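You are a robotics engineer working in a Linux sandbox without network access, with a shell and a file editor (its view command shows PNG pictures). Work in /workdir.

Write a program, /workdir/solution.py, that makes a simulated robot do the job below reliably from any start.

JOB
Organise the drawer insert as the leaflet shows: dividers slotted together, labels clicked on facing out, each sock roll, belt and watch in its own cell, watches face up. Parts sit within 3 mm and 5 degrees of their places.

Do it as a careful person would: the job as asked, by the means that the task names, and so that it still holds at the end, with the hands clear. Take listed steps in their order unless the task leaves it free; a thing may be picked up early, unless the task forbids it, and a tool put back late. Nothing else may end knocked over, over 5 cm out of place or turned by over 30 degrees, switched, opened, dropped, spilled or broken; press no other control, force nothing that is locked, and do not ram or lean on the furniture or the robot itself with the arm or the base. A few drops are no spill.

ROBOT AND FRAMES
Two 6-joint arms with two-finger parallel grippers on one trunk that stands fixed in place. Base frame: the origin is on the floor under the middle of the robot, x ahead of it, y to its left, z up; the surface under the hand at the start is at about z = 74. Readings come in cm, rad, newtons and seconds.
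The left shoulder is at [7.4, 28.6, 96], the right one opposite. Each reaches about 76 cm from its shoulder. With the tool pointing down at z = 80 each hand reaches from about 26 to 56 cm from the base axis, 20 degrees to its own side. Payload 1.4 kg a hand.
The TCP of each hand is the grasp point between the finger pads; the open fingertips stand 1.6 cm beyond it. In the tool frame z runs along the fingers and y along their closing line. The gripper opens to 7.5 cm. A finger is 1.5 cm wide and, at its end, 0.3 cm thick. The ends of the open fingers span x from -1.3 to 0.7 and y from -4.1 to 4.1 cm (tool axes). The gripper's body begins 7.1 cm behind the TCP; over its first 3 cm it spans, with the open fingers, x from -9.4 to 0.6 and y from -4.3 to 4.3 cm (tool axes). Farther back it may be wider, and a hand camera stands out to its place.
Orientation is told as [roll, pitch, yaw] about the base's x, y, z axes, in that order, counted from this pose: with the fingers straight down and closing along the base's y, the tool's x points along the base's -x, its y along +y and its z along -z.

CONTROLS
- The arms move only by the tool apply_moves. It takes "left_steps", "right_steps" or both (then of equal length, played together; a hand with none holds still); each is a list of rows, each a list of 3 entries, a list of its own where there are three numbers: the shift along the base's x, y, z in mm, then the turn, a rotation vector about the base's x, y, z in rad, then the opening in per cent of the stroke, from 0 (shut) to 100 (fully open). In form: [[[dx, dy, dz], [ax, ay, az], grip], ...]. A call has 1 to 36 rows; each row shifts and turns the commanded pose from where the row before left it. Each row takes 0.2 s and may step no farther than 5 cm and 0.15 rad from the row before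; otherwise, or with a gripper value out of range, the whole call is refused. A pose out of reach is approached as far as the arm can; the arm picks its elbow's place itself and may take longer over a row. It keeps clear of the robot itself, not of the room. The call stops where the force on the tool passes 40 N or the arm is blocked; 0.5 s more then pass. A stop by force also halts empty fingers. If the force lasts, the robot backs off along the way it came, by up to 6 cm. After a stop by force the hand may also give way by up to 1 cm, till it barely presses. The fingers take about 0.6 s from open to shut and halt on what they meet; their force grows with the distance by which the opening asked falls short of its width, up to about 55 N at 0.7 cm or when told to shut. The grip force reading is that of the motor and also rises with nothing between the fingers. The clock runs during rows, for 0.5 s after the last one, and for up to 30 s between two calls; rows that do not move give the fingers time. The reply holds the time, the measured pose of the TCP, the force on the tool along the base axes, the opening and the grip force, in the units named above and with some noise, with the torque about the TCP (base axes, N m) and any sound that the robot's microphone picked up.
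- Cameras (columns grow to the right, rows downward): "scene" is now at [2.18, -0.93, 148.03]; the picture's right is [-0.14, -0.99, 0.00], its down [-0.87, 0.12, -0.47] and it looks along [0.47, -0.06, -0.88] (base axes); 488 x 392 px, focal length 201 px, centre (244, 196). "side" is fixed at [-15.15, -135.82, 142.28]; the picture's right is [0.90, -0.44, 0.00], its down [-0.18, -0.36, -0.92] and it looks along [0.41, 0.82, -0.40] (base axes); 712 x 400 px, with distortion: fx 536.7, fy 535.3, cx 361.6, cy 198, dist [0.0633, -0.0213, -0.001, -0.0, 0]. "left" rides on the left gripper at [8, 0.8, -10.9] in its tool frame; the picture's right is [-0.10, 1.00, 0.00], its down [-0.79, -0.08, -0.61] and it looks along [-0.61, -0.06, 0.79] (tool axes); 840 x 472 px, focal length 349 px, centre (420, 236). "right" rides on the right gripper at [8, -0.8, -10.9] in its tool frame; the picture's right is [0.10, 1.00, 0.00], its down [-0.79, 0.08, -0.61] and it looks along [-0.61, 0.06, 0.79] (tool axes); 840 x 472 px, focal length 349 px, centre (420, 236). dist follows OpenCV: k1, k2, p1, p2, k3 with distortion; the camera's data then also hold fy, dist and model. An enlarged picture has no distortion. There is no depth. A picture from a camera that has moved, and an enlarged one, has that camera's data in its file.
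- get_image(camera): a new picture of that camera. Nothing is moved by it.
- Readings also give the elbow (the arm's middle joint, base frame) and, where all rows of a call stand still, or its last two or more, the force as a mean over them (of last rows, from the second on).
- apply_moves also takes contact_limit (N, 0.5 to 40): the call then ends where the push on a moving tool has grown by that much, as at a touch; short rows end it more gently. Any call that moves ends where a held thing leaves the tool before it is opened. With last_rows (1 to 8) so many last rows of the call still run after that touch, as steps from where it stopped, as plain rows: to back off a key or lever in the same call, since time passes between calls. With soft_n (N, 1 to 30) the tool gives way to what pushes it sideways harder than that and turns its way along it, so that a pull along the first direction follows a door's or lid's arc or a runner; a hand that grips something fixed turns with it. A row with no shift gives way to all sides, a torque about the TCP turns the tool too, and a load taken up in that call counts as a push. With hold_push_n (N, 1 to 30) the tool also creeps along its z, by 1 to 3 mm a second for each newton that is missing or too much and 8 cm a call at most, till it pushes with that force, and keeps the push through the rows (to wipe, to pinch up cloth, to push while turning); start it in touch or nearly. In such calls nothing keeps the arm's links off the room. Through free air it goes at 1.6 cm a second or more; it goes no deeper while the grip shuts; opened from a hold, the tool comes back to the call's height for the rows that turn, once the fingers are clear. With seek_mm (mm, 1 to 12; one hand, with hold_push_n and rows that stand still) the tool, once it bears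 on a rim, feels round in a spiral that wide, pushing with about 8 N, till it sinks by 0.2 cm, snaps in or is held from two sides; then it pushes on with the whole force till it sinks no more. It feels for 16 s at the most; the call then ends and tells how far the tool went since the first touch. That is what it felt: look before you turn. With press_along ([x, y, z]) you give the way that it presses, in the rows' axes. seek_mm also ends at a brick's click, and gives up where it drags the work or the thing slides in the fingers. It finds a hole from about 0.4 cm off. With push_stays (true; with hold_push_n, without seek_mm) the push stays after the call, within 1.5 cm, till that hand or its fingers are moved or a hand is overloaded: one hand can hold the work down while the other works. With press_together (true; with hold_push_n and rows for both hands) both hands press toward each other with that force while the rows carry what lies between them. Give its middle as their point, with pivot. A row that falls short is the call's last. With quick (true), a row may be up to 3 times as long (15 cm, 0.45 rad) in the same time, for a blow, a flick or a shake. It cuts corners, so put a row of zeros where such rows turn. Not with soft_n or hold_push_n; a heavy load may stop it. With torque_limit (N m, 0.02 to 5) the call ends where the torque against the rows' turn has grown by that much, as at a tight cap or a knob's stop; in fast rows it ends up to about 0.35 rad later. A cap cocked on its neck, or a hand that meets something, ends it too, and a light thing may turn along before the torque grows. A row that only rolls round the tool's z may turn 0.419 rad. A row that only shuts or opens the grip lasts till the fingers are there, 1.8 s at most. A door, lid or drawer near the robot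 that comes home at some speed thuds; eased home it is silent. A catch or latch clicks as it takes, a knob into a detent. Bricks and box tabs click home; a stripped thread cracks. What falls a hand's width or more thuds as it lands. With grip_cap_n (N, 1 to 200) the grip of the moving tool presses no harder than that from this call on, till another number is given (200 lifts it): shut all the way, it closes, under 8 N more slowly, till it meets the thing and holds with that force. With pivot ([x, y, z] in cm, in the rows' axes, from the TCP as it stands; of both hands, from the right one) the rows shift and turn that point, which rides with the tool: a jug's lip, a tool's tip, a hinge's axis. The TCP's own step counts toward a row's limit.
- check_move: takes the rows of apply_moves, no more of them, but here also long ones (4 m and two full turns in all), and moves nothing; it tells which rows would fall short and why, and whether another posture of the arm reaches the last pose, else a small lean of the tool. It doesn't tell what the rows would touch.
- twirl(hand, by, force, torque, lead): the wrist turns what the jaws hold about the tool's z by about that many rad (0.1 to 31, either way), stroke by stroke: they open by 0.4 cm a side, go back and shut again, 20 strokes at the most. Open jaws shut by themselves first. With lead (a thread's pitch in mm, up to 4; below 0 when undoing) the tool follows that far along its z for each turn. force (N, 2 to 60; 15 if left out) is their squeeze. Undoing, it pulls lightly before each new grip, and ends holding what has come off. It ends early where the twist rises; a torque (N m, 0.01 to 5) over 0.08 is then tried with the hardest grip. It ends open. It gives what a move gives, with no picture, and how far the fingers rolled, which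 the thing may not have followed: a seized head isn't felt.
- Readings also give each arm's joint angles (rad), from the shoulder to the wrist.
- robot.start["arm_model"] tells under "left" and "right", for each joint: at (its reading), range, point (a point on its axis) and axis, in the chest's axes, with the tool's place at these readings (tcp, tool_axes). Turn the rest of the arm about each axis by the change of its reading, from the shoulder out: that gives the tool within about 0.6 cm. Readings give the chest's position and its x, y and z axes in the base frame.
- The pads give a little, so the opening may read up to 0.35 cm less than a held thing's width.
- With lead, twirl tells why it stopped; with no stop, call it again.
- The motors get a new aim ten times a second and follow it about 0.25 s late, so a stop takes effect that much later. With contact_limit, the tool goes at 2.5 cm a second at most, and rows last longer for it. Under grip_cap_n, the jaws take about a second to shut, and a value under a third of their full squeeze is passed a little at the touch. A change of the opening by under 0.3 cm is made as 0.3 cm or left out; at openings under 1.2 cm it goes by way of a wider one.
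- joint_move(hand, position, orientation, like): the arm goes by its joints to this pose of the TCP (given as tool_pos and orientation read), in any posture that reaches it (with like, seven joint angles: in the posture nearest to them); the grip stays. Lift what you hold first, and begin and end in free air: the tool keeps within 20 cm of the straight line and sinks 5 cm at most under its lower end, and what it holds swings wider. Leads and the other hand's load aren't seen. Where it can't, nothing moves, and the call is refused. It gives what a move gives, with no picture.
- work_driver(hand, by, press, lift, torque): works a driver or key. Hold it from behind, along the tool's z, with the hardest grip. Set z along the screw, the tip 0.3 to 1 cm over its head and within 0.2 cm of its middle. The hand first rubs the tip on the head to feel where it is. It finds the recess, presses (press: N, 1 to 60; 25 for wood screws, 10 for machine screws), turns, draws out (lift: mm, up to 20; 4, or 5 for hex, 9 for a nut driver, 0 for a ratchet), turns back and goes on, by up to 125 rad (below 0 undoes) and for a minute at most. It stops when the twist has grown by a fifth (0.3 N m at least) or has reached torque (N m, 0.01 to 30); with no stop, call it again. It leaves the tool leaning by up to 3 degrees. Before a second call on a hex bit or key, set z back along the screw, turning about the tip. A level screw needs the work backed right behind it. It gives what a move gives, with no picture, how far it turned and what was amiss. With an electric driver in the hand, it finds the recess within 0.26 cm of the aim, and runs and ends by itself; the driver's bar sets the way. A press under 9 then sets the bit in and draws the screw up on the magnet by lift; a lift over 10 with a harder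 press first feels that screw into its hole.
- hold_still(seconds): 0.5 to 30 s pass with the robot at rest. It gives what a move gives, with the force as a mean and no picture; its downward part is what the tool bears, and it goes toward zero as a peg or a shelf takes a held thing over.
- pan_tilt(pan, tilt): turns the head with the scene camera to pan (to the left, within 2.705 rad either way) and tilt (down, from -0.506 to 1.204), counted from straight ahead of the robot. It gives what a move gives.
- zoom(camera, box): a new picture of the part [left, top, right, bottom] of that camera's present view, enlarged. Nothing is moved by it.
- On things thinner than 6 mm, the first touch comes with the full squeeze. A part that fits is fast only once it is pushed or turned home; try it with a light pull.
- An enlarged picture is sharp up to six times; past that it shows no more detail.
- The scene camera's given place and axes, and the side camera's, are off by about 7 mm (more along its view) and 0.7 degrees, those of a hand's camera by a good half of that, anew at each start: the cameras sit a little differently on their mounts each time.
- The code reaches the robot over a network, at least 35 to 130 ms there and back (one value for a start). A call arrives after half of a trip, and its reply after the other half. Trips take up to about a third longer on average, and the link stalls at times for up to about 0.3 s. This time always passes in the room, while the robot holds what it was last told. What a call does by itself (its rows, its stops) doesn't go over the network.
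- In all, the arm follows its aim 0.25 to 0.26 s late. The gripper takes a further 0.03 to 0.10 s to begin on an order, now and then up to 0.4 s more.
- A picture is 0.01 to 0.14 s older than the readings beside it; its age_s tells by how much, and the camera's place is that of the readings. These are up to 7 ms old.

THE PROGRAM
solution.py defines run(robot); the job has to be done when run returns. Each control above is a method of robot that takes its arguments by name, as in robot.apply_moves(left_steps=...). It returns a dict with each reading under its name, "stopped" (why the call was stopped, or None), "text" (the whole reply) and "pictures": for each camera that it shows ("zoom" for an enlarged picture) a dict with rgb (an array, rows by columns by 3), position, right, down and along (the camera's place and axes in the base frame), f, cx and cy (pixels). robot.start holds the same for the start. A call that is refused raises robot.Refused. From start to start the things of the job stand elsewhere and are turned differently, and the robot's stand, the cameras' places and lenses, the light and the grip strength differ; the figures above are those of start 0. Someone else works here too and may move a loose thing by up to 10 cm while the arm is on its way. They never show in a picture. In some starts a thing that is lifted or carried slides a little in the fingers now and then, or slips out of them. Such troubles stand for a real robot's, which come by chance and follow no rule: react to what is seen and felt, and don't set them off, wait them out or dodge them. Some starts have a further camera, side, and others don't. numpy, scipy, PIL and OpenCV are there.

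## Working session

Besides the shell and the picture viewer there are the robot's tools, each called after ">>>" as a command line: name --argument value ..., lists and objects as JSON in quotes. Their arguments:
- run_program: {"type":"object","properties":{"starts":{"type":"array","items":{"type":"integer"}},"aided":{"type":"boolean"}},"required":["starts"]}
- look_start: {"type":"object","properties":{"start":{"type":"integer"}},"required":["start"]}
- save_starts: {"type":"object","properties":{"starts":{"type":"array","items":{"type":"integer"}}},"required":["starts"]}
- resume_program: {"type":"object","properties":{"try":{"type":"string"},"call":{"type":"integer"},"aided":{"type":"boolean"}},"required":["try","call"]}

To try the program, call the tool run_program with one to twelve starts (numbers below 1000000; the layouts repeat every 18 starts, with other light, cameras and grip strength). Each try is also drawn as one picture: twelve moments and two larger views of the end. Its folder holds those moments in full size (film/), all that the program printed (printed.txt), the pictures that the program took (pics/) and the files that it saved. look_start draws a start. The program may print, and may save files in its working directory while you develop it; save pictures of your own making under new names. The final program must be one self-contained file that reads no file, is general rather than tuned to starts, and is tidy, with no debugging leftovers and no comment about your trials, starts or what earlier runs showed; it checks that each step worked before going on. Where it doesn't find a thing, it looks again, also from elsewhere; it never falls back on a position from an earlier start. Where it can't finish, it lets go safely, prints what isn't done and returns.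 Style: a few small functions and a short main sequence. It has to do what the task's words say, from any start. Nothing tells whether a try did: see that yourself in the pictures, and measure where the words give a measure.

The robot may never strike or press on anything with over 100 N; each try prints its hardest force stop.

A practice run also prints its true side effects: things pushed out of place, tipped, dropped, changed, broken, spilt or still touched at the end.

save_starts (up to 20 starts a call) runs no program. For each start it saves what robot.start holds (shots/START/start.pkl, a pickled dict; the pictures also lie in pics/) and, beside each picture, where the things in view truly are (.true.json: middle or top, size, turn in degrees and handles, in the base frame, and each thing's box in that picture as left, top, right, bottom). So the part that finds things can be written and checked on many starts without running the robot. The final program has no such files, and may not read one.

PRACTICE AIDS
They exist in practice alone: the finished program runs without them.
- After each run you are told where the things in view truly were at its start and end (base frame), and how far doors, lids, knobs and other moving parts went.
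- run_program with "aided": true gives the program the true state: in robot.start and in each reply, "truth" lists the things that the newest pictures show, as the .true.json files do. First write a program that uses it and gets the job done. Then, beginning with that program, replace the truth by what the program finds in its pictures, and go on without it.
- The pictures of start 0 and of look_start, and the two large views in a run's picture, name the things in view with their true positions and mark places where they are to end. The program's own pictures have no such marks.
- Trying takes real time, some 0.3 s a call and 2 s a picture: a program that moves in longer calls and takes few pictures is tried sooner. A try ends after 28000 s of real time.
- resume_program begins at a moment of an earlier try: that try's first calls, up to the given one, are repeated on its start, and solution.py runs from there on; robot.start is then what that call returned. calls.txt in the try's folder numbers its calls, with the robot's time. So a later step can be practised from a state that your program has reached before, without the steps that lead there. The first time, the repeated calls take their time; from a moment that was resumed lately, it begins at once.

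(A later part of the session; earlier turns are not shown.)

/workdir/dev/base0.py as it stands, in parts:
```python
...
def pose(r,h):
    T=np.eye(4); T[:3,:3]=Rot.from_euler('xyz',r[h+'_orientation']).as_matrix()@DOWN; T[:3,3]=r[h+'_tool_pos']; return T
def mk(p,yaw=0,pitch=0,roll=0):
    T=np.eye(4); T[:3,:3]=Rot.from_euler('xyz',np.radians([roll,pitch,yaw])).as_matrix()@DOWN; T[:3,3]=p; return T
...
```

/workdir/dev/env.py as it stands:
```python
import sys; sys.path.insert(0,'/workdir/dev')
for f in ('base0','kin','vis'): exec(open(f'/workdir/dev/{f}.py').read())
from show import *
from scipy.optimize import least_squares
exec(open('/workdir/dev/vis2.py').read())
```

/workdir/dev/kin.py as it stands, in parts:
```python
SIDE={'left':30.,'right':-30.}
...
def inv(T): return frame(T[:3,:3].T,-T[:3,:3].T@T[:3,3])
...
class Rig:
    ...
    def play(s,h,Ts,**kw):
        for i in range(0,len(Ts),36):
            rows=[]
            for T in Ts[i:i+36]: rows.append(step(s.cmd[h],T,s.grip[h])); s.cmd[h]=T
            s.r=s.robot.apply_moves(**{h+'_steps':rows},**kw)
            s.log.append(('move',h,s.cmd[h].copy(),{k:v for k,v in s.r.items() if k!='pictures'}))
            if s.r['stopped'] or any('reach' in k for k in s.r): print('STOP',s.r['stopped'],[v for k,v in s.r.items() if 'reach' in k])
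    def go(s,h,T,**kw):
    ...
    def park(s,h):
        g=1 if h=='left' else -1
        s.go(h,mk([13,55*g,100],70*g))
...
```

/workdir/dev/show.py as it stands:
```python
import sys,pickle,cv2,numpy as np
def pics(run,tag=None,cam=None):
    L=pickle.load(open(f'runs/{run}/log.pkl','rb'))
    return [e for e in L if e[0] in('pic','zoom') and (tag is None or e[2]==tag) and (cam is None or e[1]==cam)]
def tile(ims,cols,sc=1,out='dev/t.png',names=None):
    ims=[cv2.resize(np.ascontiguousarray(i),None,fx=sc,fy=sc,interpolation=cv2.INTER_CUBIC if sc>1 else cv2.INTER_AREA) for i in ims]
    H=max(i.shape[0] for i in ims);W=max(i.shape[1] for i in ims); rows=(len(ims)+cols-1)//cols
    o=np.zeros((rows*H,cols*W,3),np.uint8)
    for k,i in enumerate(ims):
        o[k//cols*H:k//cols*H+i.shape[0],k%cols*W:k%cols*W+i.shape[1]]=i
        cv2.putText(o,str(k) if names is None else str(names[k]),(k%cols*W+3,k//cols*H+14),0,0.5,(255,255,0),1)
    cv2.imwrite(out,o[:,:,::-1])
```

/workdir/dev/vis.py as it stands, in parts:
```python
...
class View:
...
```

```bash
cd /workdir; cat > dev/e5.py <<'E'
def run(robot):
    R=Rig(robot); h='left'; out={}
    R.park('right'); p0=np.array([40,12,92.])
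    for name,d in (('yaw',[0,0,0,1,0,0]),('pitch',[0,0,0,0,1,0]),('roll',[0,0,0,0,0,1]),('x',[1,0,0,0,0,0]),('y',[0,1,0,0,0,0]),('z',[0,0,1,0,0,0])):
        d=np.array(d,float); f=lambda k:mk(p0+d[:3]*0.02*k,*(np.array([-60,0,0])+d[3:]*np.degrees(0.001)*k))
        R.go(h,f(-100)); R.play(h,[f(-50),f(-20),f(-10)]); A=[]
        for k in range(32):
            R.play(h,[f(k)]); A.append(np.r_[R.r[h+'_tool_pos'],R.r[h+'_orientation']])
        out[name]=np.array(A)
    pickle.dump(out,open("out.pkl","wb"))
E
cat dev/base0.py dev/kin.py dev/e5.py > solution.py
cat > dev/t1.py <<'E'
exec(open('dev/env.py').read())
o=pickle.load(open('runs/011_start8/out.pkl','rb'))
for k,i in (('yaw',5),('pitch',4),('roll',3)): print(k,np.round(o[k][:,i]*1000).astype(int).tolist())
for k,i in (('x',0),('y',1),('z',2)): print(k,np.round((o[k][:,i]-[40,12,92][i])*100).astype(int).tolist())
E
```

```text
(no output)
```

>>> run_program --starts '[8]'

```text
start 8: the program ran to its end; ended at 181 s after 205 calls; force stops 0; side effects: none; picture: runs/011_start8/film.png
truly, at the start (base frame, cm): drawer insert middle [35.5, 6.0, 78.0], turned -90.0 degrees; long divider middle [37.5, 26.5, 76.8], turned 0.0 degrees; long divider middle [37.5, 30.3, 76.8], turned 0.0 degrees; short divider middle [37.5, 34.1, 76.8], turned 0.0 degrees; short divider middle [37.5, 37.9, 76.8], turned 0.0 degrees; short divider middle [37.5, 41.7, 76.8], turned 0.0 degrees; sock roll middle [41.9, -16.0, 77.2], turned -96.0 degrees; sock roll middle [24.6, -26.9, 77.2], turned 15.0 degrees; sock roll middle [41.9, -33.6, 77.2], turned -84.0 degrees; sock roll middle [33.2, -16.0, 77.2], turned -96.0 degrees; sock roll middle [51.5, -29.4, 77.2], turned 112.0 degrees; sock roll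 middle [28.9, -37.3, 77.2], turned -101.0 degrees; coiled belt middle [47.1, -43.5, 75.5], turned 95.0 degrees; coiled belt middle [24.5, -16.0, 76.3], turned 20.0 degrees; coiled belt middle [33.2, -24.8, 76.3], turned 130.0 degrees; padded watch middle [50.9, -13.7, 77.0], turned -173.0 degrees
truly, at the end (base frame, cm): drawer insert middle [35.5, 6.0, 78.0], turned -90.0 degrees; long divider middle [37.5, 26.5, 76.8], turned 0.0 degrees; long divider middle [37.5, 30.3, 76.8], turned 0.0 degrees; short divider middle [37.5, 34.1, 76.8], turned 0.0 degrees; short divider middle [37.5, 37.9, 76.8], turned 0.0 degrees; short divider middle [37.5, 41.7, 76.8], turned 0.0 degrees; sock roll middle [41.9, -16.0, 77.2], turned -96.0 degrees; sock roll middle [24.6, -26.9, 77.2], turned 15.0 degrees; sock roll middle [41.9, -33.6, 77.2], turned -84.0 degrees; sock roll middle [33.2, -16.0, 77.2], turned -96.0 degrees; sock roll middle [51.5, -29.4, 77.2], turned 112.0 degrees; sock roll middle [28.9, -37.3, 77.2], turned -101.0 degrees; coiled belt middle [47.1, -43.5, 75.5], turned 95.0 degrees; coiled belt middle [24.5, -16.0, 76.3], turned 20.0 degrees; coiled belt middle [33.2, -24.8, 76.3], turned 130.0 degrees; padded watch middle [50.9, -13.7, 77.0], turned -173.0 degrees
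```

```bash
cd /workdir; python3 dev/t1.py
```

```text
yaw [-1057, -1053, -1053, -1053, -1053, -1053, -1053, -1053, -1053, -1053, -1045, -1045, -1045, -1045, -1045, -1045, -1045, -1045, -1038, -1038, -1036, -1036, -1037, -1037, -1032, -1032, -1032, -1032, -1032, -1032, -1032, -1032]
pitch [-11, -13, -13, -13, -9, -9, -9, -9, -9, -9, -7, -9, -7, -7, -7, 4, 4, 4, 4, 4, 4, 4, 4, 4, 7, 7, 7, 5, 7, 18, 18, 18]
roll [-14, -15, -15, -15, -15, -16, -15, -15, -15, -15, -15, -5, -5, -5, -5, -5, 2, 2, 2, 2, 2, 2, 2, 2, 2, 9, 7, 7, 9, 9, 9, 16]
x [2, 2, 5, 5, 5, 5, 5, 13, 12, 25, 27, 27, 27, 27, 29, 29, 29, 29, 42, 42, 50, 50, 51, 51, 61, 61, 63, 63, 63, 63, 63, 63]
y [3, 5, 5, 7, 7, 11, 13, 13, 13, 13, 17, 17, 26, 24, 25, 24, 26, 26, 31, 30, 30, 36, 36, 44, 44, 43, 44, 44, 44, 44, 51, 51]
z [-56, -54, -54, -54, -52, -51, -50, -52, -30, -29, -25, -3, -2, -2, -2, -2, -1, -1, -1, -1, 0, 0, 0, 1, 2, 1, 1, 0, 2, 2, 18, 19]
```

```bash
cd /workdir; cat > dev/t1.py <<'E'
exec(open('dev/env.py').read())
L=pickle.load(open('runs/007_start8/log.pkl','rb'))
P=[e for e in L if e[0] in('pic','zoom') and e[2] in('fing','fingz')]
print([(e[2],e[4]['left_width']) for e in P])
def grid(im,x0,y0,x1,y1,sc):
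    im=cv2.resize((255*(im[y0:y1,x0:x1]/255.)**0.55).astype(np.uint8),None,fx=sc,fy=sc,interpolation=cv2.INTER_CUBIC)
    for x in range(-(-x0//50)*50,x1,50): cv2.line(im,(int((x-x0+.5)*sc),0),(int((x-x0+.5)*sc),8),(255,0,0)); cv2.putText(im,str(x),(int((x-x0)*sc)-12,20),0,.4,(255,0,0))
    for y in range(-(-y0//50)*50,y1,50): cv2.line(im,(0,int((y-y0+.5)*sc)),(8,int((y-y0+.5)*sc)),(255,0,0)); cv2.putText(im,str(y),(10,int((y-y0)*sc)+5),0,.4,(255,0,0))
    return im
F=[e for e in P if e[2]=='fing']
a=grid(F[0][3]['rgb'],150,180,730,472,2); b=grid(F[4][3]['rgb'],150,180,730,472,2)
cv2.imwrite('dev/t.png',np.vstack([a,b])[:,:,::-1])
E
python3 dev/t1.py
```

```text
[('fing', 7.5), ('fingz', 7.5), ('fing', 5.6), ('fing', 3.81), ('fing', 1.9), ('fing', 0.0), ('fingz', 0.0), ('fing', 7.5), ('fingz', 7.5)]
```

View /workdir/dev/t.png

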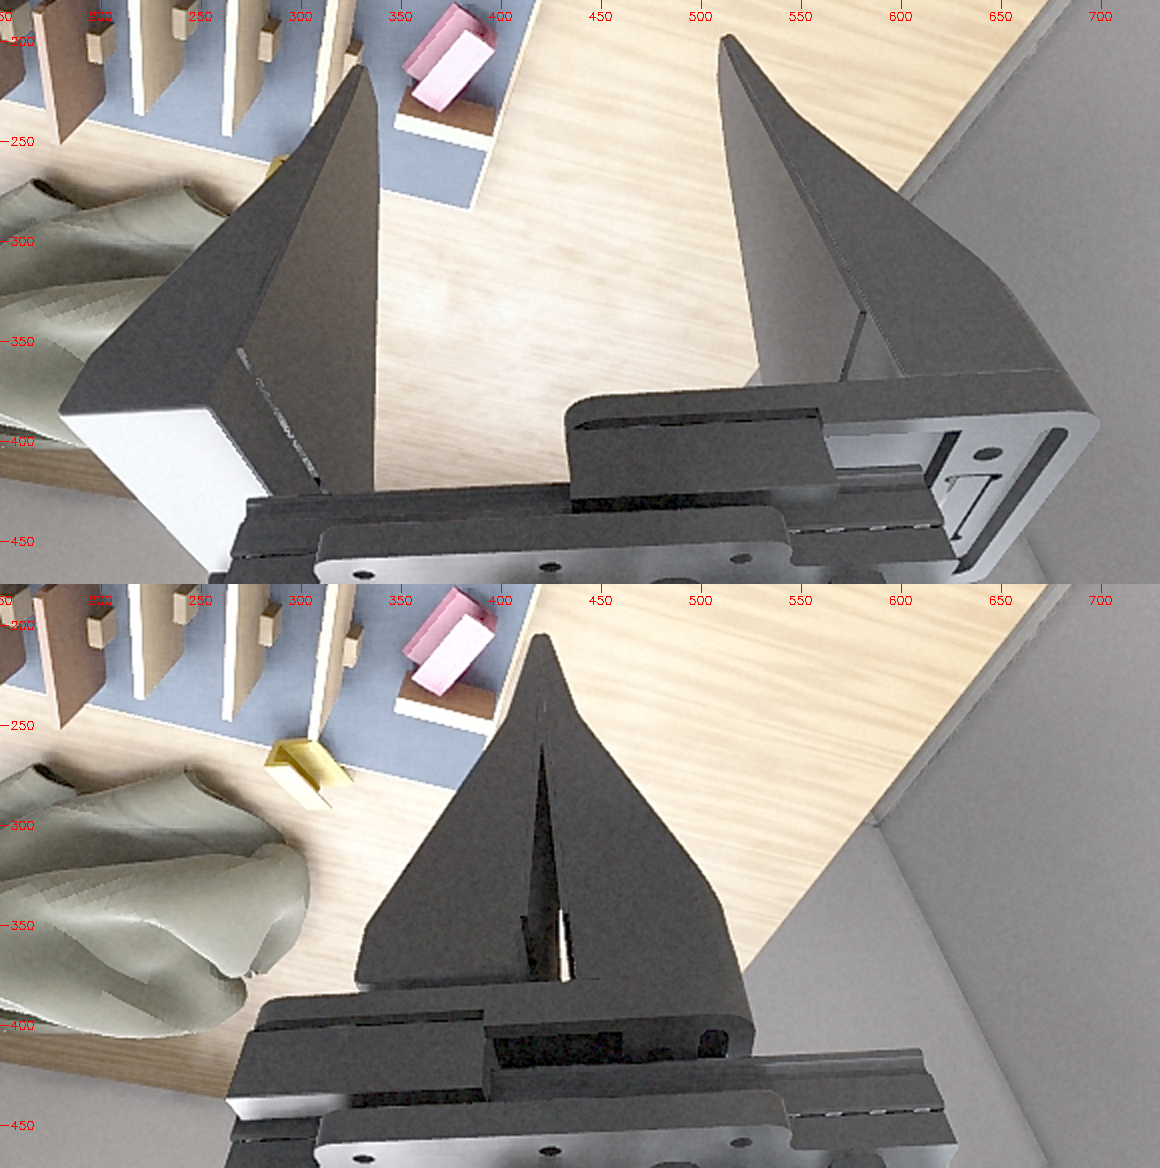

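```bash
cd /workdir; cat > dev/t1.py <<'E'
exec(open('dev/env.py').read())
L=pickle.load(open('runs/007_start8/log.pkl','rb'))
F=[e for e in L if e[0]=='pic' and e[2]=='fing']
v=View(F[0][3]); v.T=inv(pose(F[0][4],'left'))@v.given; print(v.T)
def tri(a,b,dy):
    o=v.T[:3,3]; d1,d2=v.ray(a),v.ray(b); o2=o-[0,dy,0]; t=np.linalg.lstsq(np.c_[d1,-d2],o2-o,rcond=None)[0]; return (o+d1*t[0]+o2+d2*t[1])/2
for n,a,b,s in (('Lapex',(331,212),(418,205),1),('Lkink',(303,252),(403,246),1),('Lout',(196,358),(334,351),1),('Lbase',(179,385),(328,378),1),('Rapex',(514,196.5),(422,204),-1),('Rkink',(548,237),(438,242),-1),('Rout',(646,315),(510,339),-1),('Rbase',(679,365),(521,374),-1),('Lnotch',(270,353),(412,345),1),('Rnotch',(581,335),(430,342),-1)):
    print(n,tri(a,b,3.75*s))
for a in ((338,230),(339,300),(337,425),(254,383),(508,215),(511,250),(529,372)):
    d=v.ray(a); y=3.8*np.sign(a[0]-420); print(a,v.T[:3,3]+d*(y-v.T[1,3])/d[1])
for s in range(18):
    d=pickle.load(open(f'shots/{s}/start.pkl','rb'))
    for h in SIDE:
        p=d['pictures'][h]; T=inv(pose(d,h))@View(p).given
        if s<1: print(h,T[:3,3],p['f'],p['cx'],p['cy'],d[h+'_width'])
ims=[]
for s in range(18):
    d=pickle.load(open(f'shots/{s}/start.pkl','rb')); ims+=[d['pictures'][h]['rgb'][170:270,290:550] for h in SIDE]
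    print(s,[ (round(d['pictures'][h]['f'],1),d['pictures'][h]['rgb'].shape[:2],'dist' in d['pictures'][h]) for h in ('left','right','scene')],end=' ')
tile(ims,6)
E
python3 dev/t1.py
```

```text
[[ -0.099  -0.786  -0.61    8.019]
 [  0.995  -0.077  -0.062   0.782]
 [  0.001  -0.613   0.79  -11.073]
 [  0.      0.      0.      1.   ]]
Lapex [ 0.049 -3.839  1.356]
Lkink [ 0.011 -4.384 -1.213]
Lout [ 0.366 -5.964 -5.755]
Lbase [ 0.459 -5.926 -6.562]
Rapex [0.245 3.848 1.088]
Rkink [ 0.333  4.406 -1.67 ]
Rout [-0.172  6.169 -5.087]
Rbase [-0.162  6.23  -6.36 ]
Lnotch [ 0.391 -3.924 -5.741]
Rnotch [ 0.423  4.041 -5.735]
(338, 230) [-0.976 -3.8    1.431]
(339, 300) [-2.974 -3.8   -0.932]
(337, 425) [-5.694 -3.8   -4.902]
(254, 383) [ 0.77  -3.8   -6.786]
(508, 215) [-1.083  3.8    1.69 ]
(511, 250) [-2.271  3.8    0.691]
(529, 372) [-4.965  3.8   -3.544]
left [  7.98    0.757 -11.084] 348.9 420.0 236.0 7.5
right [  8.062  -0.752 -10.989] 348.9 420.0 236.0 7.5
0 [(348.9, (472, 840), False), (348.9, (472, 840), False), (200.8, (392, 488), False)] 1 [(348.9, (472, 840), False), (348.9, (472, 840), False), (235.6, (392, 488), False)] 2 [(348.9, (472, 840), False), (348.9, (472, 840), False), (200.8, (392, 488), False)] 3 [(348.9, (472, 840), False), (348.9, (472, 840), False), (218.5, (392, 488), False)] 4 [(348.9, (472, 840), False), (348.9, (472, 840), False), (197.5, (392, 488), False)] 5 [(348.9, (472, 840), False), (348.9, (472, 840), False), (239.3, (392, 488), False)] 6 [(348.9, (472, 840), False), (348.9, (472, 840), False), (242.0, (392, 488), False)] 7 [(348.9, (472, 840), False), (348.9, (472, 840), False), (238.7, (392, 488), False)] 8 [(348.9, (472, 840), False), (348.9, (472, 840), False), (218.2, (392, 488), False)] 9 [(348.9, (472, 840), False), (348.9, (472, 840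), False), (211.0, (392, 488), False)] 10 [(348.9, (472, 840), False), (348.9, (472, 840), False), (182.5, (392, 488), False)] 11 [(348.9, (472, 840), False), (348.9, (472, 840), False), (208.3, (392, 488), False)] 12 [(348.9, (472, 840), False), (348.9, (472, 840), False), (222.7, (392, 488), False)] 13 [(348.9, (472, 840), False), (348.9, (472, 840), False), (221.5, (392, 488), False)] 14 [(348.9, (472, 840), False), (348.9, (472, 840), False), (196.0, (392, 488), False)] 15 [(348.9, (472, 840), False), (348.9, (472, 840), False), (183.9, (392, 488), False)] 16 [(348.9, (472, 840), False), (348.9, (472, 840), False), (182.6, (392, 488), False)] 17 [(348.9, (472, 840), False), (348.9, (472, 840), False), (192.8, (392, 488), False)] 
```

View /workdir/dev/t.png

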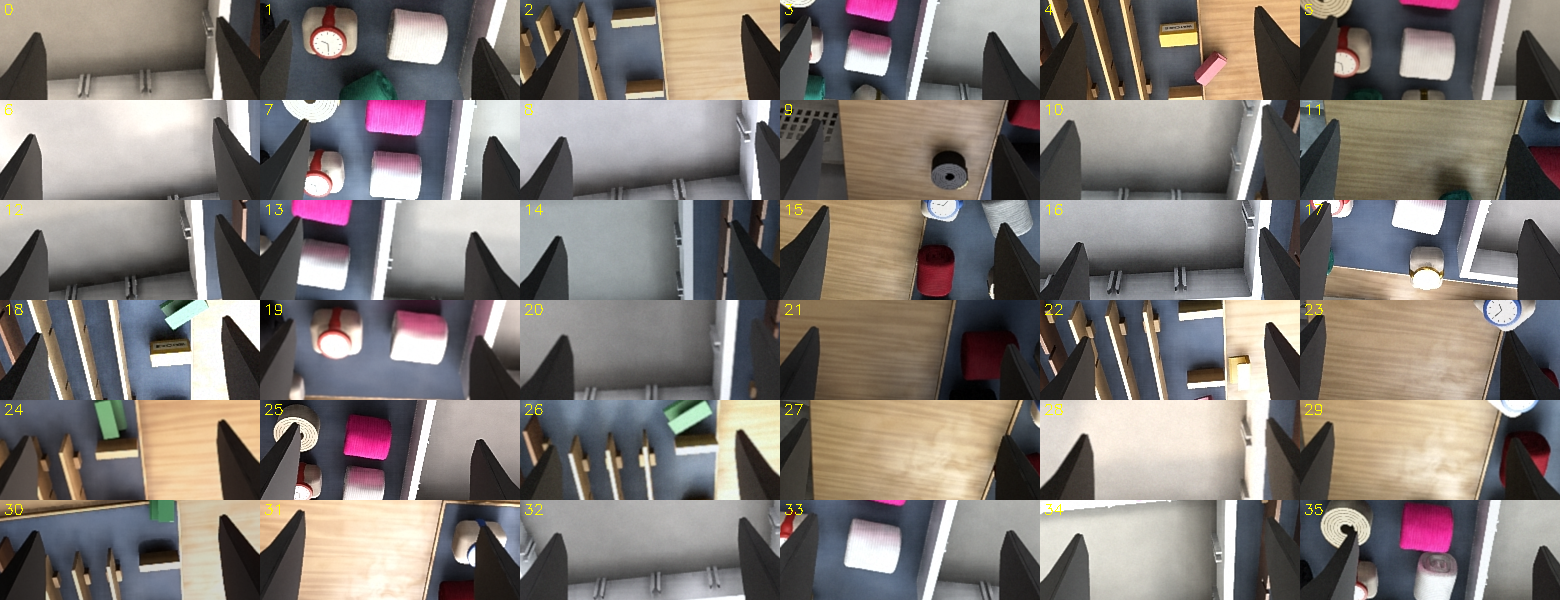

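```bash
mkdir -p /workdir/src; cd /workdir; cat > src/a_head.py <<'E'
"""Organises the drawer insert: dividers, labels, socks, belts and watches, as its leaflet shows.

Lengths are in cm. The world frame has its origin in the middle of the insert's underside, x toward
the insert's back wall, y to the left and z up. Things are modelled as unions of convex solids and
found by fitting these models to pictures; the same fits calibrate both arms while they work.
"""
import itertools

import cv2
import numpy as np
from scipy.optimize import linear_sum_assignment
from scipy.spatial import ConvexHull
from scipy.spatial.transform import Rotation

DEG = np.pi / 180
RNG = np.random.default_rng(0)


class Trouble(Exception):
    """A step did not work out."""


# ---------------------------------------------------------------- geometry

def rx(a):
    c, s = np.cos(a), np.sin(a)
    return np.array([[1, 0, 0], [0, c, -s], [0, s, c]])


def ry(a):
    c, s = np.cos(a), np.sin(a)
    return np.array([[c, 0, s], [0, 1, 0], [-s, 0, c]])


def rz(a):
    c, s = np.cos(a), np.sin(a)
    return np.array([[c, -s, 0], [s, c, 0], [0, 0, 1]])


def frame(R=np.eye(3), p=(0, 0, 0)):
    T = np.eye(4)
    T[:3, :3], T[:3, 3] = R, p
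    return T


def shift(x=0.0, y=0.0, z=0.0):
    return frame(p=(x, y, z))


def inv(T):
    return frame(T[:3, :3].T, -T[:3, :3].T @ T[:3, 3])


def apply(T, points):
    return np.asarray(points, float) @ T[:3, :3].T + T[:3, 3]


def nudge(T, x, centre=None):
    """T shifted by x[:3] and turned by the rotation vector x[3:] about a centre (or its origin)."""
    centre = T[:3, 3] if centre is None else centre
    R = cv2.Rodrigues(np.array(x[3:], float))[0]
    return frame(R @ T[:3, :3], R @ (T[:3, 3] - centre) + centre + x[:3])


def gap(A, B):
    """The shift and the turn that nudge A onto B."""
    return np.r_[B[:3, 3] - A[:3, 3], Rotation.from_matrix(B[:3, :3] @ A[:3, :3].T).as_rotvec()]


def norm(v):
    return np.linalg.norm(v, axis=-1)


def spread(shifts, turns, axes=np.eye(3)):
    """The uncertainty of a pose, from standard deviations (cm, degrees) along the given axes."""
    return np.kron(np.eye(2), axes) * np.r_[np.ones(3) * shifts, np.ones(3) * turns * DEG]


def box(xs, ys, zs):
    return np.array(list(itertools.product(xs, ys, zs)), float)


def prism(outline, span, axis):
    """The corners of a flat outline drawn out along one axis."""
    return np.vstack([np.insert(np.array(outline, float), axis, s, axis=1) for s in span])


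class Shape:
    """A union of convex solids, each given as (corners, rough colour)."""

    def __init__(self, solids, step=0.4):
        self.solids, faces, points, dirs = solids, [], [], []
        for corners, _ in solids:
            hull = ConvexHull(corners)
            faces.append(np.unique(hull.equations.round(5) + 0.0, axis=0))
            for i, k in itertools.product(range(hull.nsimplex), range(3)):
                j = hull.neighbors[i, k]
                if i < j and hull.equations[i, :3] @ hull.equations[j, :3] < 0.999:
                    a, b = corners[np.delete(hull.simplices[i], k)]
                    n = int(np.ceil(norm(b - a) / step))
                    points.append(a + np.outer((np.arange(n) + 0.5) / n, b - a))
                    dirs.append(np.tile((b - a) / norm(b - a), (n, 1)))
        self.faces = [f.astype(np.float32) for f in faces]
        self.points, self.dirs = np.vstack(points), np.vstack(dirs)
        self.low = np.array([c.min(0) for c, _ in solids])
        self.high = np.array([c.max(0) for c, _ in solids])
        self.corners = np.vstack([c for c, _ in solids])


class Thing:
    """A shape at a pose in the world."""

    def __init__(self, shape, T=np.eye(4), name=''):
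        self.shape, self.T, self.name = shape, T, name

    def distance(self, points, cap=2.0):
        """How far each point lies outside this thing (below 0: inside), up to cap."""
        local = apply(inv(self.T), points)
        d = np.full(len(local), cap)
        near = (self.shape.low < local.max(0) + cap) & (self.shape.high > local.min(0) - cap)
        for k in np.flatnonzero(near.all(1)):
            faces = self.shape.faces[k]
            d = np.minimum(d, (faces[:, :3] @ local.T + faces[:, 3:]).max(0))
        return d


E
cat > src/c_vision.py <<'E'
# ---------------------------------------------------------------- fitting models to pictures

class View:
    """A picture and the pose of its camera (x right, y down, z along the view)."""

    def __init__(self, picture, T):
        self.T, self.f = T, picture['f']
        self.centre = np.array([picture['cx'], picture['cy']]) - 0.5
        self.image = cv2.GaussianBlur(picture['rgb'].astype(np.float32), (0, 0), 0.7)
        self.size = np.array(self.image.shape[1::-1])
        self.cover = []

    def pixel(self, points):
        q = (points - self.T[:3, 3]) @ self.T[:3, :3]
        return self.centre + self.f * q[..., :2] / np.maximum(q[..., 2:], 0.01)

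    def ray(self, uv):
        return np.insert((uv - self.centre) / self.f, 2, 1, axis=-1) @ self.T[:3, :3].T

    def on_level(self, uv, z):
        ray = self.ray(uv)
        return self.T[:3, 3] + ray * (z - self.T[2, 3]) / ray[..., 2:]

    def shows(self, uv, margin=3):
        return ((uv > margin) & (uv < self.size - 1 - margin)).all(-1)


def camera_pose(picture):
    axes = np.column_stack([picture['right'], picture['down'], picture['along']])
    return frame(Rotation.from_matrix(axes).as_matrix(), picture['position'])


def sample(image, uv):
    """The image's values at an array of pixel positions."""
    flat = uv.reshape(-1, 2).astype(np.float32)
    grid = np.resize(flat, (len(flat) // 1024 + 1, 1024, 2))
    out = cv2.remap(image, grid, None, cv2.INTER_LINEAR, borderMode=cv2.BORDER_REPLICATE)
    return out.reshape(grid.size // 2, -1)[:len(flat)].reshape(uv.shape[:-1] + image.shape[2:])


def cast(view, things, uv):
    """For each pixel the depth, the expected log colour and the index of the thing it shows."""
    depth, colour, index = np.full(len(uv), np.inf), np.zeros((len(uv), 3)), np.full(len(uv), -1)
    rays = view.ray(uv)
    for i, thing in enumerate(things + view.cover):
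        eye = apply(inv(thing.T), view.T[:3, 3]).astype(np.float32)
        local = (rays @ thing.T[:3, :3]).T.astype(np.float32)
        for faces, (corners, paint) in zip(thing.shape.faces, thing.shape.solids):
            outline = view.pixel(apply(thing.T, corners))
            low, high = outline.min(0), outline.max(0)
            if (high < 0).any() or (low > view.size).any():
                continue
            k = np.flatnonzero((uv[:, 0] >= low[0]) & (uv[:, 0] <= high[0])
                               & (uv[:, 1] >= low[1]) & (uv[:, 1] <= high[1]))
            slope = faces[:, :3] @ local[:, k] + 1e-12
            t = -(faces[:, :3] @ eye + faces[:, 3])[:, None] / slope
            entry = np.where(slope < 0, t, -np.inf)
            near = entry.max(0)
            hit = (near > 0) & (near < np.where(slope > 0, t, np.inf).min(0)) & (near < depth[k])
            up = faces[entry[:, hit].argmax(0), :3] @ thing.T[2, :3]
            k = k[hit]
            depth[k], index[k] = near[hit], i
            colour[k] = np.outer(0.58 + 0.42 * np.maximum(up, -0.3), paint)
    return depth, np.log(colour + 12), index


def expected_edges(view, movers, others, most=900):
    """Visible edge points of the movers, with their normals in the picture and their contrasts."""
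    points = np.vstack([apply(t.T, t.shape.points) for t in movers])
    dirs = np.vstack([t.shape.dirs @ t.T[:3, :3].T for t in movers])
    keep = np.flatnonzero(view.shows(view.pixel(points)))
    keep = RNG.permutation(keep)[:4 * most]
    depth = (points[keep] - view.T[:3, 3]) @ view.T[:3, 2]
    keep = keep[cast(view, movers + others, view.pixel(points[keep]))[0] > depth - 0.04]
    points, uv = points[keep], view.pixel(points[keep])
    along = view.pixel(points + 0.01 * dirs[keep]) - uv
    normal = along[:, ::-1] * [1, -1] / (norm(along)[:, None] + 1e-9)
    _, colour, index = cast(view, movers + others, np.vstack([uv + 1.2 * normal, uv - 1.2 * normal]))
    contrast = colour[:len(uv)] - colour[len(uv):]
    keep = np.flatnonzero((norm(contrast) > 0.3) & (index.reshape(2, -1).min(0) >= 0))[:most]
    return points[keep], normal[keep], contrast[keep] / norm(contrast[keep])[:, None]


def measure_edges(view, points, normal, contrast, reach):
    """Where the picture has such an edge within reach pixels of each point, and how clearly."""
    uv, steps = view.pixel(points), np.arange(-reach - 1.5, reach + 1.6, 0.5)
    line = uv[:, None] + steps[:, None] * normal[:, None]
    side = normal[:, None, ::-1] * [1, -1]
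    profile = sum(sample(view.image, line + s * side) for s in (-1.3, 0, 1.3)) / 3
    level = cv2.blur(profile, (9, 1)) if len(uv) else profile
    slope = ((profile[:, 2:] - profile[:, :-2]) / (level.mean(1, keepdims=True) + 12)
             * contrast[:, None]).sum(2)
    peak = (slope[:, 1:-1] >= slope[:, :-2]) & (slope[:, 1:-1] > slope[:, 2:])
    score = peak * np.sqrt(slope[:, 1:-1].clip(0, 0.5)) * np.exp(-(steps[2:-2] / reach) ** 2)
    i, k = np.arange(len(uv)), score.argmax(1) + 1
    a, b, c = slope[i, k - 1], slope[i, k], slope[i, k + 1]
    offset = steps[k + 1] + 0.25 * np.clip((a - c) / np.minimum(a - 2 * b + c, -1e-6), -1, 1)
    return uv + offset[:, None] * normal, np.clip((b - 0.025) / 0.07, 0, 1) * (score.max(1) > 0)


def pixel_rates(view, points, normal, centre):
    """How fast each point moves along its normal in the picture as its thing is nudged."""
    q = (points - view.T[:3, 3]) @ view.T[:3, :3]
    g = np.c_[normal, -(normal * q[:, :2]).sum(1) / q[:, 2]] * view.f / q[:, 2:]
    g = g @ view.T[:3, :3].T
    return np.c_[g, np.cross(points - centre, g)]


def fit(views, movers, others, doubt, centre=None):
    """Moves things as one body, within the doubt, till their edges meet those in the pictures.

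    Returns the share of the expected edges that were found, and the information on the pose.
    """
    start = [t.T for t in movers]
    centre = start[0][:3, 3] if centre is None else centre
    x, share, info = np.zeros(6), 0.0, np.zeros((6, 6))
    for stage in (2.5, 1.2, 0.5, 0.0):
        seen = []
        for view in views:
            points, normal, contrast = expected_edges(view, movers, others)
            if len(points) > 5:
                blur = np.median(norm(pixel_rates(view, points, normal, centre) @ doubt))
                reach = round(np.clip(stage * blur, 2, 2 + 6 * stage))
                seen.append((view, apply(start[0] @ inv(movers[0].T), points), normal, reach,
                             *measure_edges(view, points, normal, contrast, reach)))
        if not seen:
            break
        for _ in range(4):
            move = nudge(np.eye(4), doubt @ x, centre)
            info, pull, found = np.zeros((6, 6)), np.zeros(6), []
            for view, points, normal, reach, edge, clear in seen:
                points = apply(move, points)
                miss = ((edge - view.pixel(points)) * normal).sum(1)
                J = pixel_rates(view, points, normal, apply(move, centre))
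                w = clear / (1 + (miss / (0.3 * reach)) ** 2) * min(1, 60 / len(miss)) / 0.4 ** 2
                info, pull = info + (J.T * w) @ J, pull + J.T @ (w * miss)
                found.append(clear * (abs(miss) < 1.2))
            x += np.linalg.solve(doubt.T @ info @ doubt + np.eye(6), doubt.T @ pull - x)
        share = np.concatenate(found).mean()
        for thing, T in zip(movers, start):
            thing.T = nudge(T, doubt @ x, centre)
    return share, info


def anneal(score, size, count=500, rounds=8):
    """The vector, of about unit spread, with the best score; score rates many at once."""
    X = RNG.normal(size=(4 * count, size))
    for k in range(rounds):
        best = X[np.argsort(0.0015 * (X ** 2).sum(1) - score(X))[:count // 20]]
        a, b, c = best[RNG.integers(len(best), size=(3, count))]
        X = np.vstack([best, a + 0.5 * (b - c) + RNG.normal(size=a.shape) * 0.3 * 0.65 ** k])
    return best[0]


def match(view, movers, doubt, centre):
    """Moves things as one body till their colours lie over like colours in the picture."""
    uv = RNG.random((5000, 2)) * view.size
    depth, colour, index = cast(view, movers, uv)
    keep = np.flatnonzero((index >= 0) & (index < len(movers)))
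    points = view.T[:3, 3] + view.ray(uv[keep]) * depth[keep, None]
    near = np.flatnonzero(Thing(SURROUND, movers[0].T).distance(points) < 0)[:900]
    points, colour = points[near] - centre, colour[keep[near]]
    tones = np.array([[1, 1, 1], [-3, 0, 3]], np.float32).T / 3
    image = np.log(cv2.GaussianBlur(view.image, (0, 0), 1.5) + 12) @ tones
    model = colour @ tones - (colour @ tones).mean(0)

    def score(X):
        x = X @ doubt.T
        R = Rotation.from_rotvec(x[:, 3:]).as_matrix()
        seen = sample(image, view.pixel(points @ R.transpose(0, 2, 1) + centre + x[:, None, :3]))
        seen -= seen.mean(1, keepdims=True)
        return ((seen * model).mean(1) / (seen.std(1) * model.std(0) + 1e-6)).mean(1)

    x = doubt @ anneal(score, 6)
    for thing in movers:
        thing.T = nudge(thing.T, x, centre)


E
cat > src/b_models.py <<'E'
# ---------------------------------------------------------------- the things of the job

TABLE_Z, FLOOR_Z, RIM_Z = -0.8, 0.8, 6.0
WHITE, FELT, MAT, WOOD = (240, 240, 245), (165, 165, 162), (72, 90, 122), (215, 175, 120)
BEECH, WALNUT, BLACK = (235, 195, 140), (125, 72, 48), (0, 0, 0)
RACK_Y = (20.5, 24.3, 28.1, 31.9, 35.7)
E
cat > dev/lib.py <<'E'
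import sys,pickle,glob,json,time,os
os.chdir('/workdir'); sys.path.insert(0,'/workdir/dev')
for _f in sorted(glob.glob('/workdir/src/[a-y]_*.py')): exec(compile(open(_f).read(),_f,'exec'))
from show import pics,tile
from scipy.optimize import least_squares
np.set_printoptions(precision=2,suppress=True,linewidth=170)
def load_pic(path):
    p=json.load(open(path+'.json')); p['rgb']=cv2.imread(path+'.png')[:,:,::-1].copy(); return p
def overlay(view,movers,others=[],sc=1,col=(255,0,0),im=None,gamma=0.75):
    if im is None: im=cv2.resize((255*(view.image/255)**gamma).astype(np.uint8),None,fx=sc,fy=sc,interpolation=cv2.INTER_CUBIC)
    P=expected_edges(view,movers,others,3000)[0]
    for u in (view.pixel(P)+0.5)*sc-0.5: cv2.circle(im,tuple(int(x) for x in np.round(u*16)),11,col,-1,cv2.LINE_AA,4)
    return im
def render(view,things,k=2):
    W,H=view.size//k; uv=np.stack(np.meshgrid(np.arange(W),np.arange(H)),-1).reshape(-1,2)*float(k)
    return (np.exp(cast(view,things,uv)[1])-12).clip(0,255).reshape(H,W,3).astype(np.uint8)
E
cat runs/004_start0/pics/006_zoom.json; echo; cat > dev/t1.py <<'E'
exec(open('dev/lib.py').read())
tile([cv2.imread(glob.glob(f'runs/00[45]_start{s}/pics/005_scene.png')[0])[:,:,::-1] for s in (0,3,5,8,11,15)],3,1.25)
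E
python3 dev/t1.py
```

```text
{"position": [2.79, 0.38, 148.58], "right": [0.0519, -0.9987, 0.0], "down": [-0.8411, -0.0437, -0.5391], "along": [0.5384, 0.028, -0.8422], "f": 803.4, "cx": 180.8, "cy": 84.0, "age_s": 0.077}
```

View /workdir/dev/t.png

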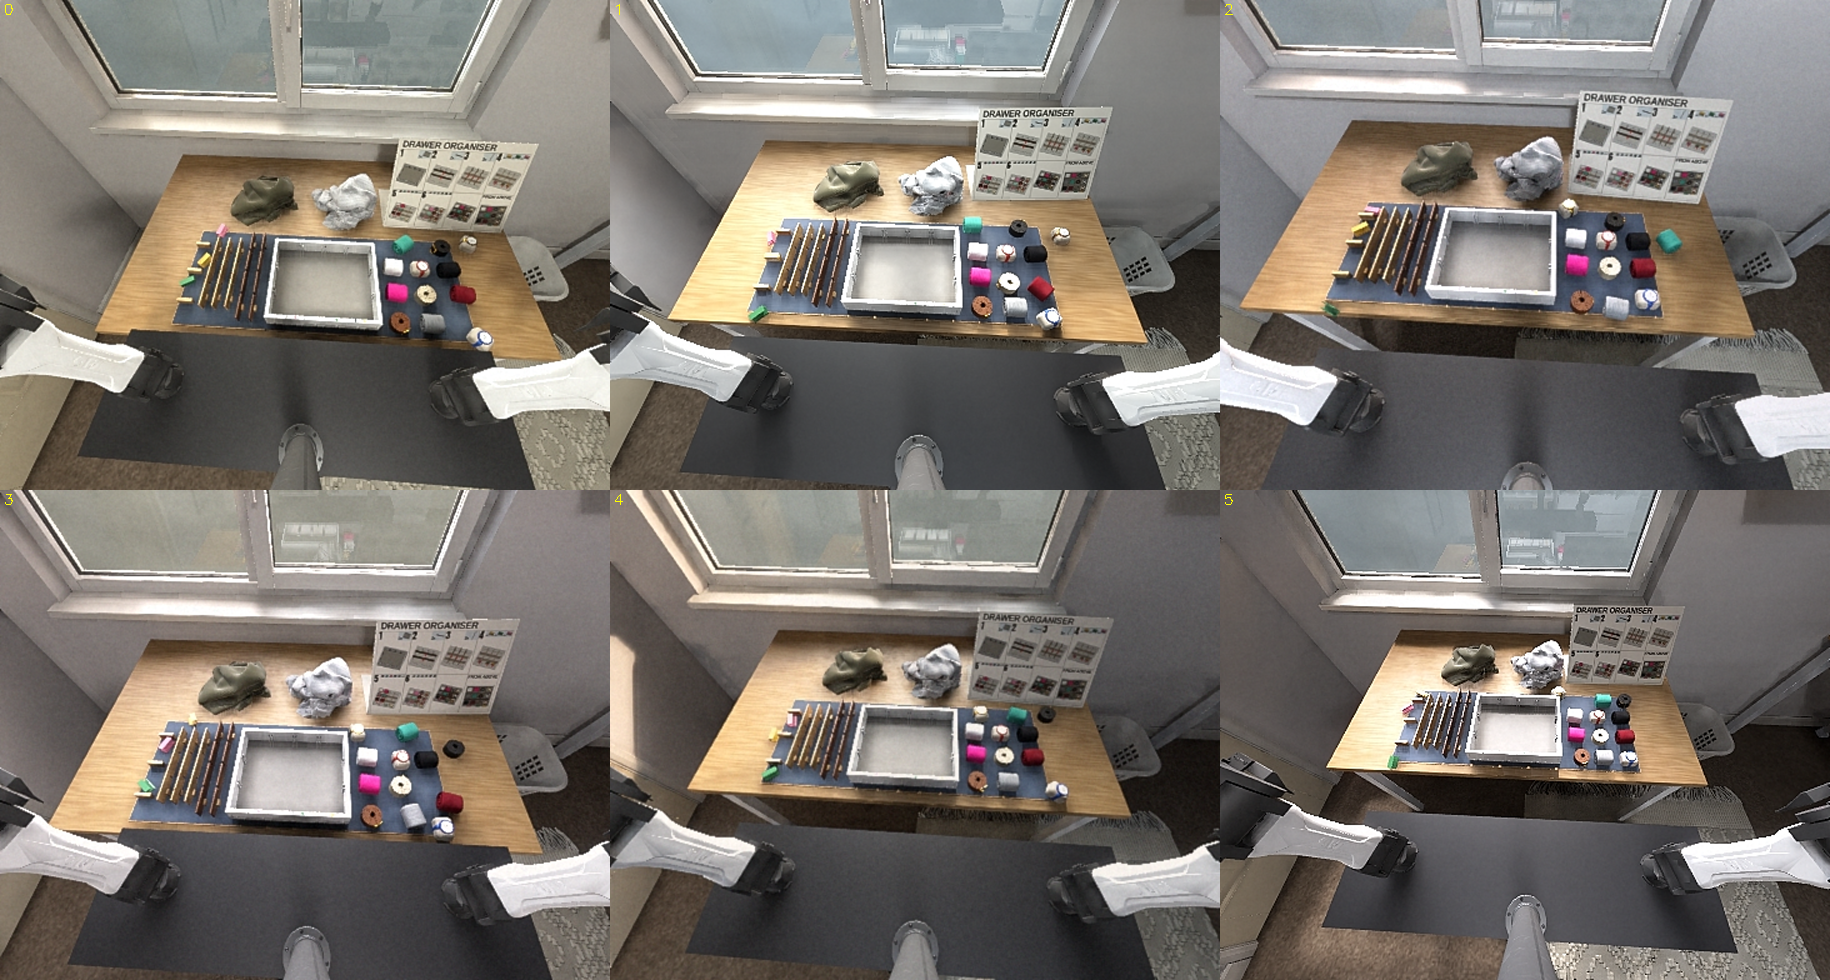

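```bash
cd /workdir; cat > dev/t1.py <<'E'
exec(open('dev/env.py').read())
out=pickle.load(open('dev/fit8c.pkl','rb')); O=[o for o in out if o[1][2]=='lab']
V=[View(o[1][3],o[2]) for o in O]; c=np.array([35.5,6,74.8])
def tri(*obs):
    A=np.zeros((3,3)); b=np.zeros(3)
    for k,uv in obs:
        d=V[k].ray(uv); d/=np.linalg.norm(d); M=np.eye(3)-np.outer(d,d); A+=M; b+=M@V[k].T[:3,3]
    return np.linalg.solve(A,b)-c
on=lambda k,uv,z:V[k].on(uv,74.8+z)-c
print('stand1 top',tri((0,(454,126)),(3,(981-840,587-472))),tri((0,(536,122)),(3,(979-840,494-472))))
print('stand2 top',tri((1,(1243-840,168)),(3,(1171-840,668-472))),tri((1,(1326-840,164)),(3,(1203-840,586-472))))
print('stand3',on(2,(401,669-472),3),on(2,(478,666-472),3),on(2,(403,642-472),0),on(2,(475,637-472),0))
print('mat',on(2,(474,721-472),0),on(4,(241,1020-944),0),on(4,(752,1174-944),0))
print('blocks short',on(5,(1152-840,957-944),0),on(5,(1152-840,950-944),1),on(5,(1186-840,953-944),1),on(5,(1453-840,988-944),1),on(5,(1488-840,992-944),1))
print('blocks long',[on(5,(u-840,v-944),1) for u,v in((1115,1018),(1147,1021),(1466,1060),(1498,1064),(1122,1078),(1152,1081))])
E
python3 dev/t1.py
cat > src/d_arm.py <<'E'
# ---------------------------------------------------------------- the arms

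DOWN = np.diag([-1.0, 1, -1])
UPPER_ARM, FOREARM, WRIST, HAND = 26.4, np.array([24.5, 0, 6]), 7.4, np.array([-4.4, 0, -16.63])
JOINT_LOW = np.array([-2.4, -1.2, 0.45, -1.46, -1.45, -1.97])
JOINT_HIGH = np.array([2.4, 1.9, 2.9, 1.46, 1.45, 1.97])


def hand_pose(p, yaw=0.0, pitch=0.0, roll=0.0):
    """A pose of the hand; it points down at first, and a pitch leans it the way it faces."""
    return frame(rz(yaw) @ ry(-pitch) @ rx(roll) @ DOWN, p)


def chain(q):
    """The pose of the hand from the arm's foot, and a point on and the axis of each joint."""
    turned = rz(q[0])
    shoulder = 2 * turned[:, 0]
    elbow = shoulder + UPPER_ARM * (turned @ ry(q[1]))[:, 2]
    wrist = elbow + turned @ ry(q[1] + q[2] - np.pi / 2) @ FOREARM
    pitched = turned @ ry(q[1] + q[2] + q[3] - np.pi)
    knuckle = wrist - WRIST * pitched[:, 2]
    R = pitched @ rx(q[4]) @ rz(q[5])
    return (frame(R @ DOWN, knuckle + R @ HAND),
            np.array([0 * elbow, shoulder, elbow, wrist, knuckle, knuckle]),
            np.array([turned[:, 2], *[turned[:, 1]] * 3, pitched[:, 0], R[:, 2]]))


def angles_for(T):
    """The joint angles for a pose of the hand from the arm's foot; NaN where it is too far."""
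    R = T[:3, :3] @ DOWN
    knuckle = T[:3, 3] - R @ HAND
    turn = np.arctan2(knuckle[1], knuckle[0])
    M = rz(-turn) @ R
    pitch = np.arctan2(M[0, 2], M[2, 2])
    r = np.hypot(*knuckle[:2]) - 2 + WRIST * np.sin(pitch)
    z = knuckle[2] + WRIST * np.cos(pitch)
    length = np.hypot(FOREARM[0], FOREARM[2])
    cos = (r * r + z * z - UPPER_ARM ** 2 - length ** 2) / (2 * UPPER_ARM * length)
    bend = np.arccos(cos) if abs(cos) <= 1 else np.nan
    shoulder = np.arctan2(r, z) - np.arctan2(length * np.sin(bend), UPPER_ARM + length * cos)
    elbow = bend + np.arctan2(FOREARM[2], FOREARM[0])
    return np.array([turn, shoulder, elbow, np.pi + pitch - shoulder - elbow,
                     -np.arcsin(np.clip(M[1, 2], -1, 1)), np.arctan2(M[1, 0], M[1, 1])])


def weight_torques(q):
    """About what each joint bears of the arm's own weight (N m)."""
    T, points, axes = chain(q)
    middles = np.vstack([(points[:-1] + points[1:]) / 2, apply(T, [-3.5, 0, -9])])
    masses = np.triu(np.tile([0, 1.4, 1.0, 0.4, 0.4, 0.9], (6, 1)))
    lever = masses @ middles - masses.sum(1)[:, None] * points
    return 0.098 * (lever[:, 0] * axes[:, 1] - lever[:, 1] * axes[:, 0])


class Calibration:
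    """Learns, picture by picture, where a hand and its camera truly are for the angles read."""
    SIGMA = np.r_[[2.5 * DEG] * 6,                       # zero of each joint
                  [1.5] * 3, [1.5 * DEG] * 3,            # foot of the arm
                  [0.1] * 3, [0.45 * DEG] * 3,           # length of the hand, turn of its camera
                  np.array([0, .1, .1, .5, .5, .5]) * DEG + 1e-6,    # sag under weight
                  [0.12 * DEG] * 6]                      # play, by the way a joint last moved
    NOISE = spread(0.03, 0.08)

    def __init__(self, foot, mount):
        self.foot, self.mount = foot, mount
        self.x, self.cov, self.sightings = np.zeros(30), np.eye(30), []

    def hand(self, q, play, x=None):
        p = self.SIGMA * (self.x if x is None else x)
        true = q + p[:6] + p[18:24] * weight_torques(q) + p[24:] * play
        return nudge(self.foot, p[6:12]) @ chain(true)[0] @ shift(*p[12:15])

    def angles(self, T, play=0.0):
        p = self.SIGMA * self.x
        q = angles_for(inv(nudge(self.foot, p[6:12])) @ T @ shift(*-p[12:15])) - p[:6]
        return q - p[18:24] * weight_torques(q) - p[24:] * play

    def camera(self, q, play, x=None):
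        x = self.x if x is None else x
        turn = nudge(np.eye(4), np.r_[0, 0, 0, (self.SIGMA * x)[15:18]])
        return self.hand(q, play, x) @ turn @ self.mount

    def rates(self, q, play):
        T = self.camera(q, play)
        return np.array([gap(T, self.camera(q, play, self.x + d)) for d in np.eye(30) / 50]).T * 50

    def doubt(self, rates):
        return np.linalg.cholesky(rates @ self.cov @ rates.T + self.NOISE @ self.NOISE.T)

    def learn(self, q, play, rates, camera, info):
        info = np.linalg.solve(np.eye(6) + info @ self.NOISE @ self.NOISE.T, info)
        self.sightings.append((q, play, rates, camera, info))
        for stage in range(3):
            total, pull = np.eye(30), -self.x
            for q, play, rates, camera, info in self.sightings:
                miss = gap(self.camera(q, play), camera)
                weight = info / (1 + (miss @ info @ miss / 25 if stage else 0))
                total, pull = total + rates.T @ weight @ rates, pull + rates.T @ weight @ miss
            self.cov = np.linalg.inv(total)
            self.x = self.x + self.cov @ pull


def read_pose(reading, side):
    """The pose of a hand in the robot's base frame, as its motors tell it."""
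    R = Rotation.from_euler('xyz', reading[side + '_orientation']).as_matrix()
    return frame(R @ DOWN, reading[side + '_tool_pos'])


FEET = {'left': shift(6, 30, 96), 'right': shift(6, -30, 96)}
E
```

```text
stand1 top [-7.993 39.115  2.908] [-7.949 43.632  2.974]
stand2 top [ 1.896 39.12   2.923] [ 2.03  43.886  2.319]
stand3 [12.087 38.974  3.   ] [12.133 43.459  3.   ] [11.822 38.971  0.   ] [11.732 43.623  0.   ]
mat [18.677 43.78   0.   ] [-13.701  44.045   0.   ] [19.24  43.963  0.   ]
blocks short [-7.747 28.284  0.   ] [-7.423 28.733  1.   ] [-5.566 28.81   1.   ] [ 9.329 28.888  1.   ] [11.315 28.927  1.   ]
blocks long [array([-9.956, 24.949,  1.   ]), array([-8.007, 25.018,  1.   ]), array([11.868, 25.178,  1.   ]), array([13.919, 25.189,  1.   ]), array([-10.015,  21.148,   1.   ]), array([-7.991, 21.202,  1.   ])]
```

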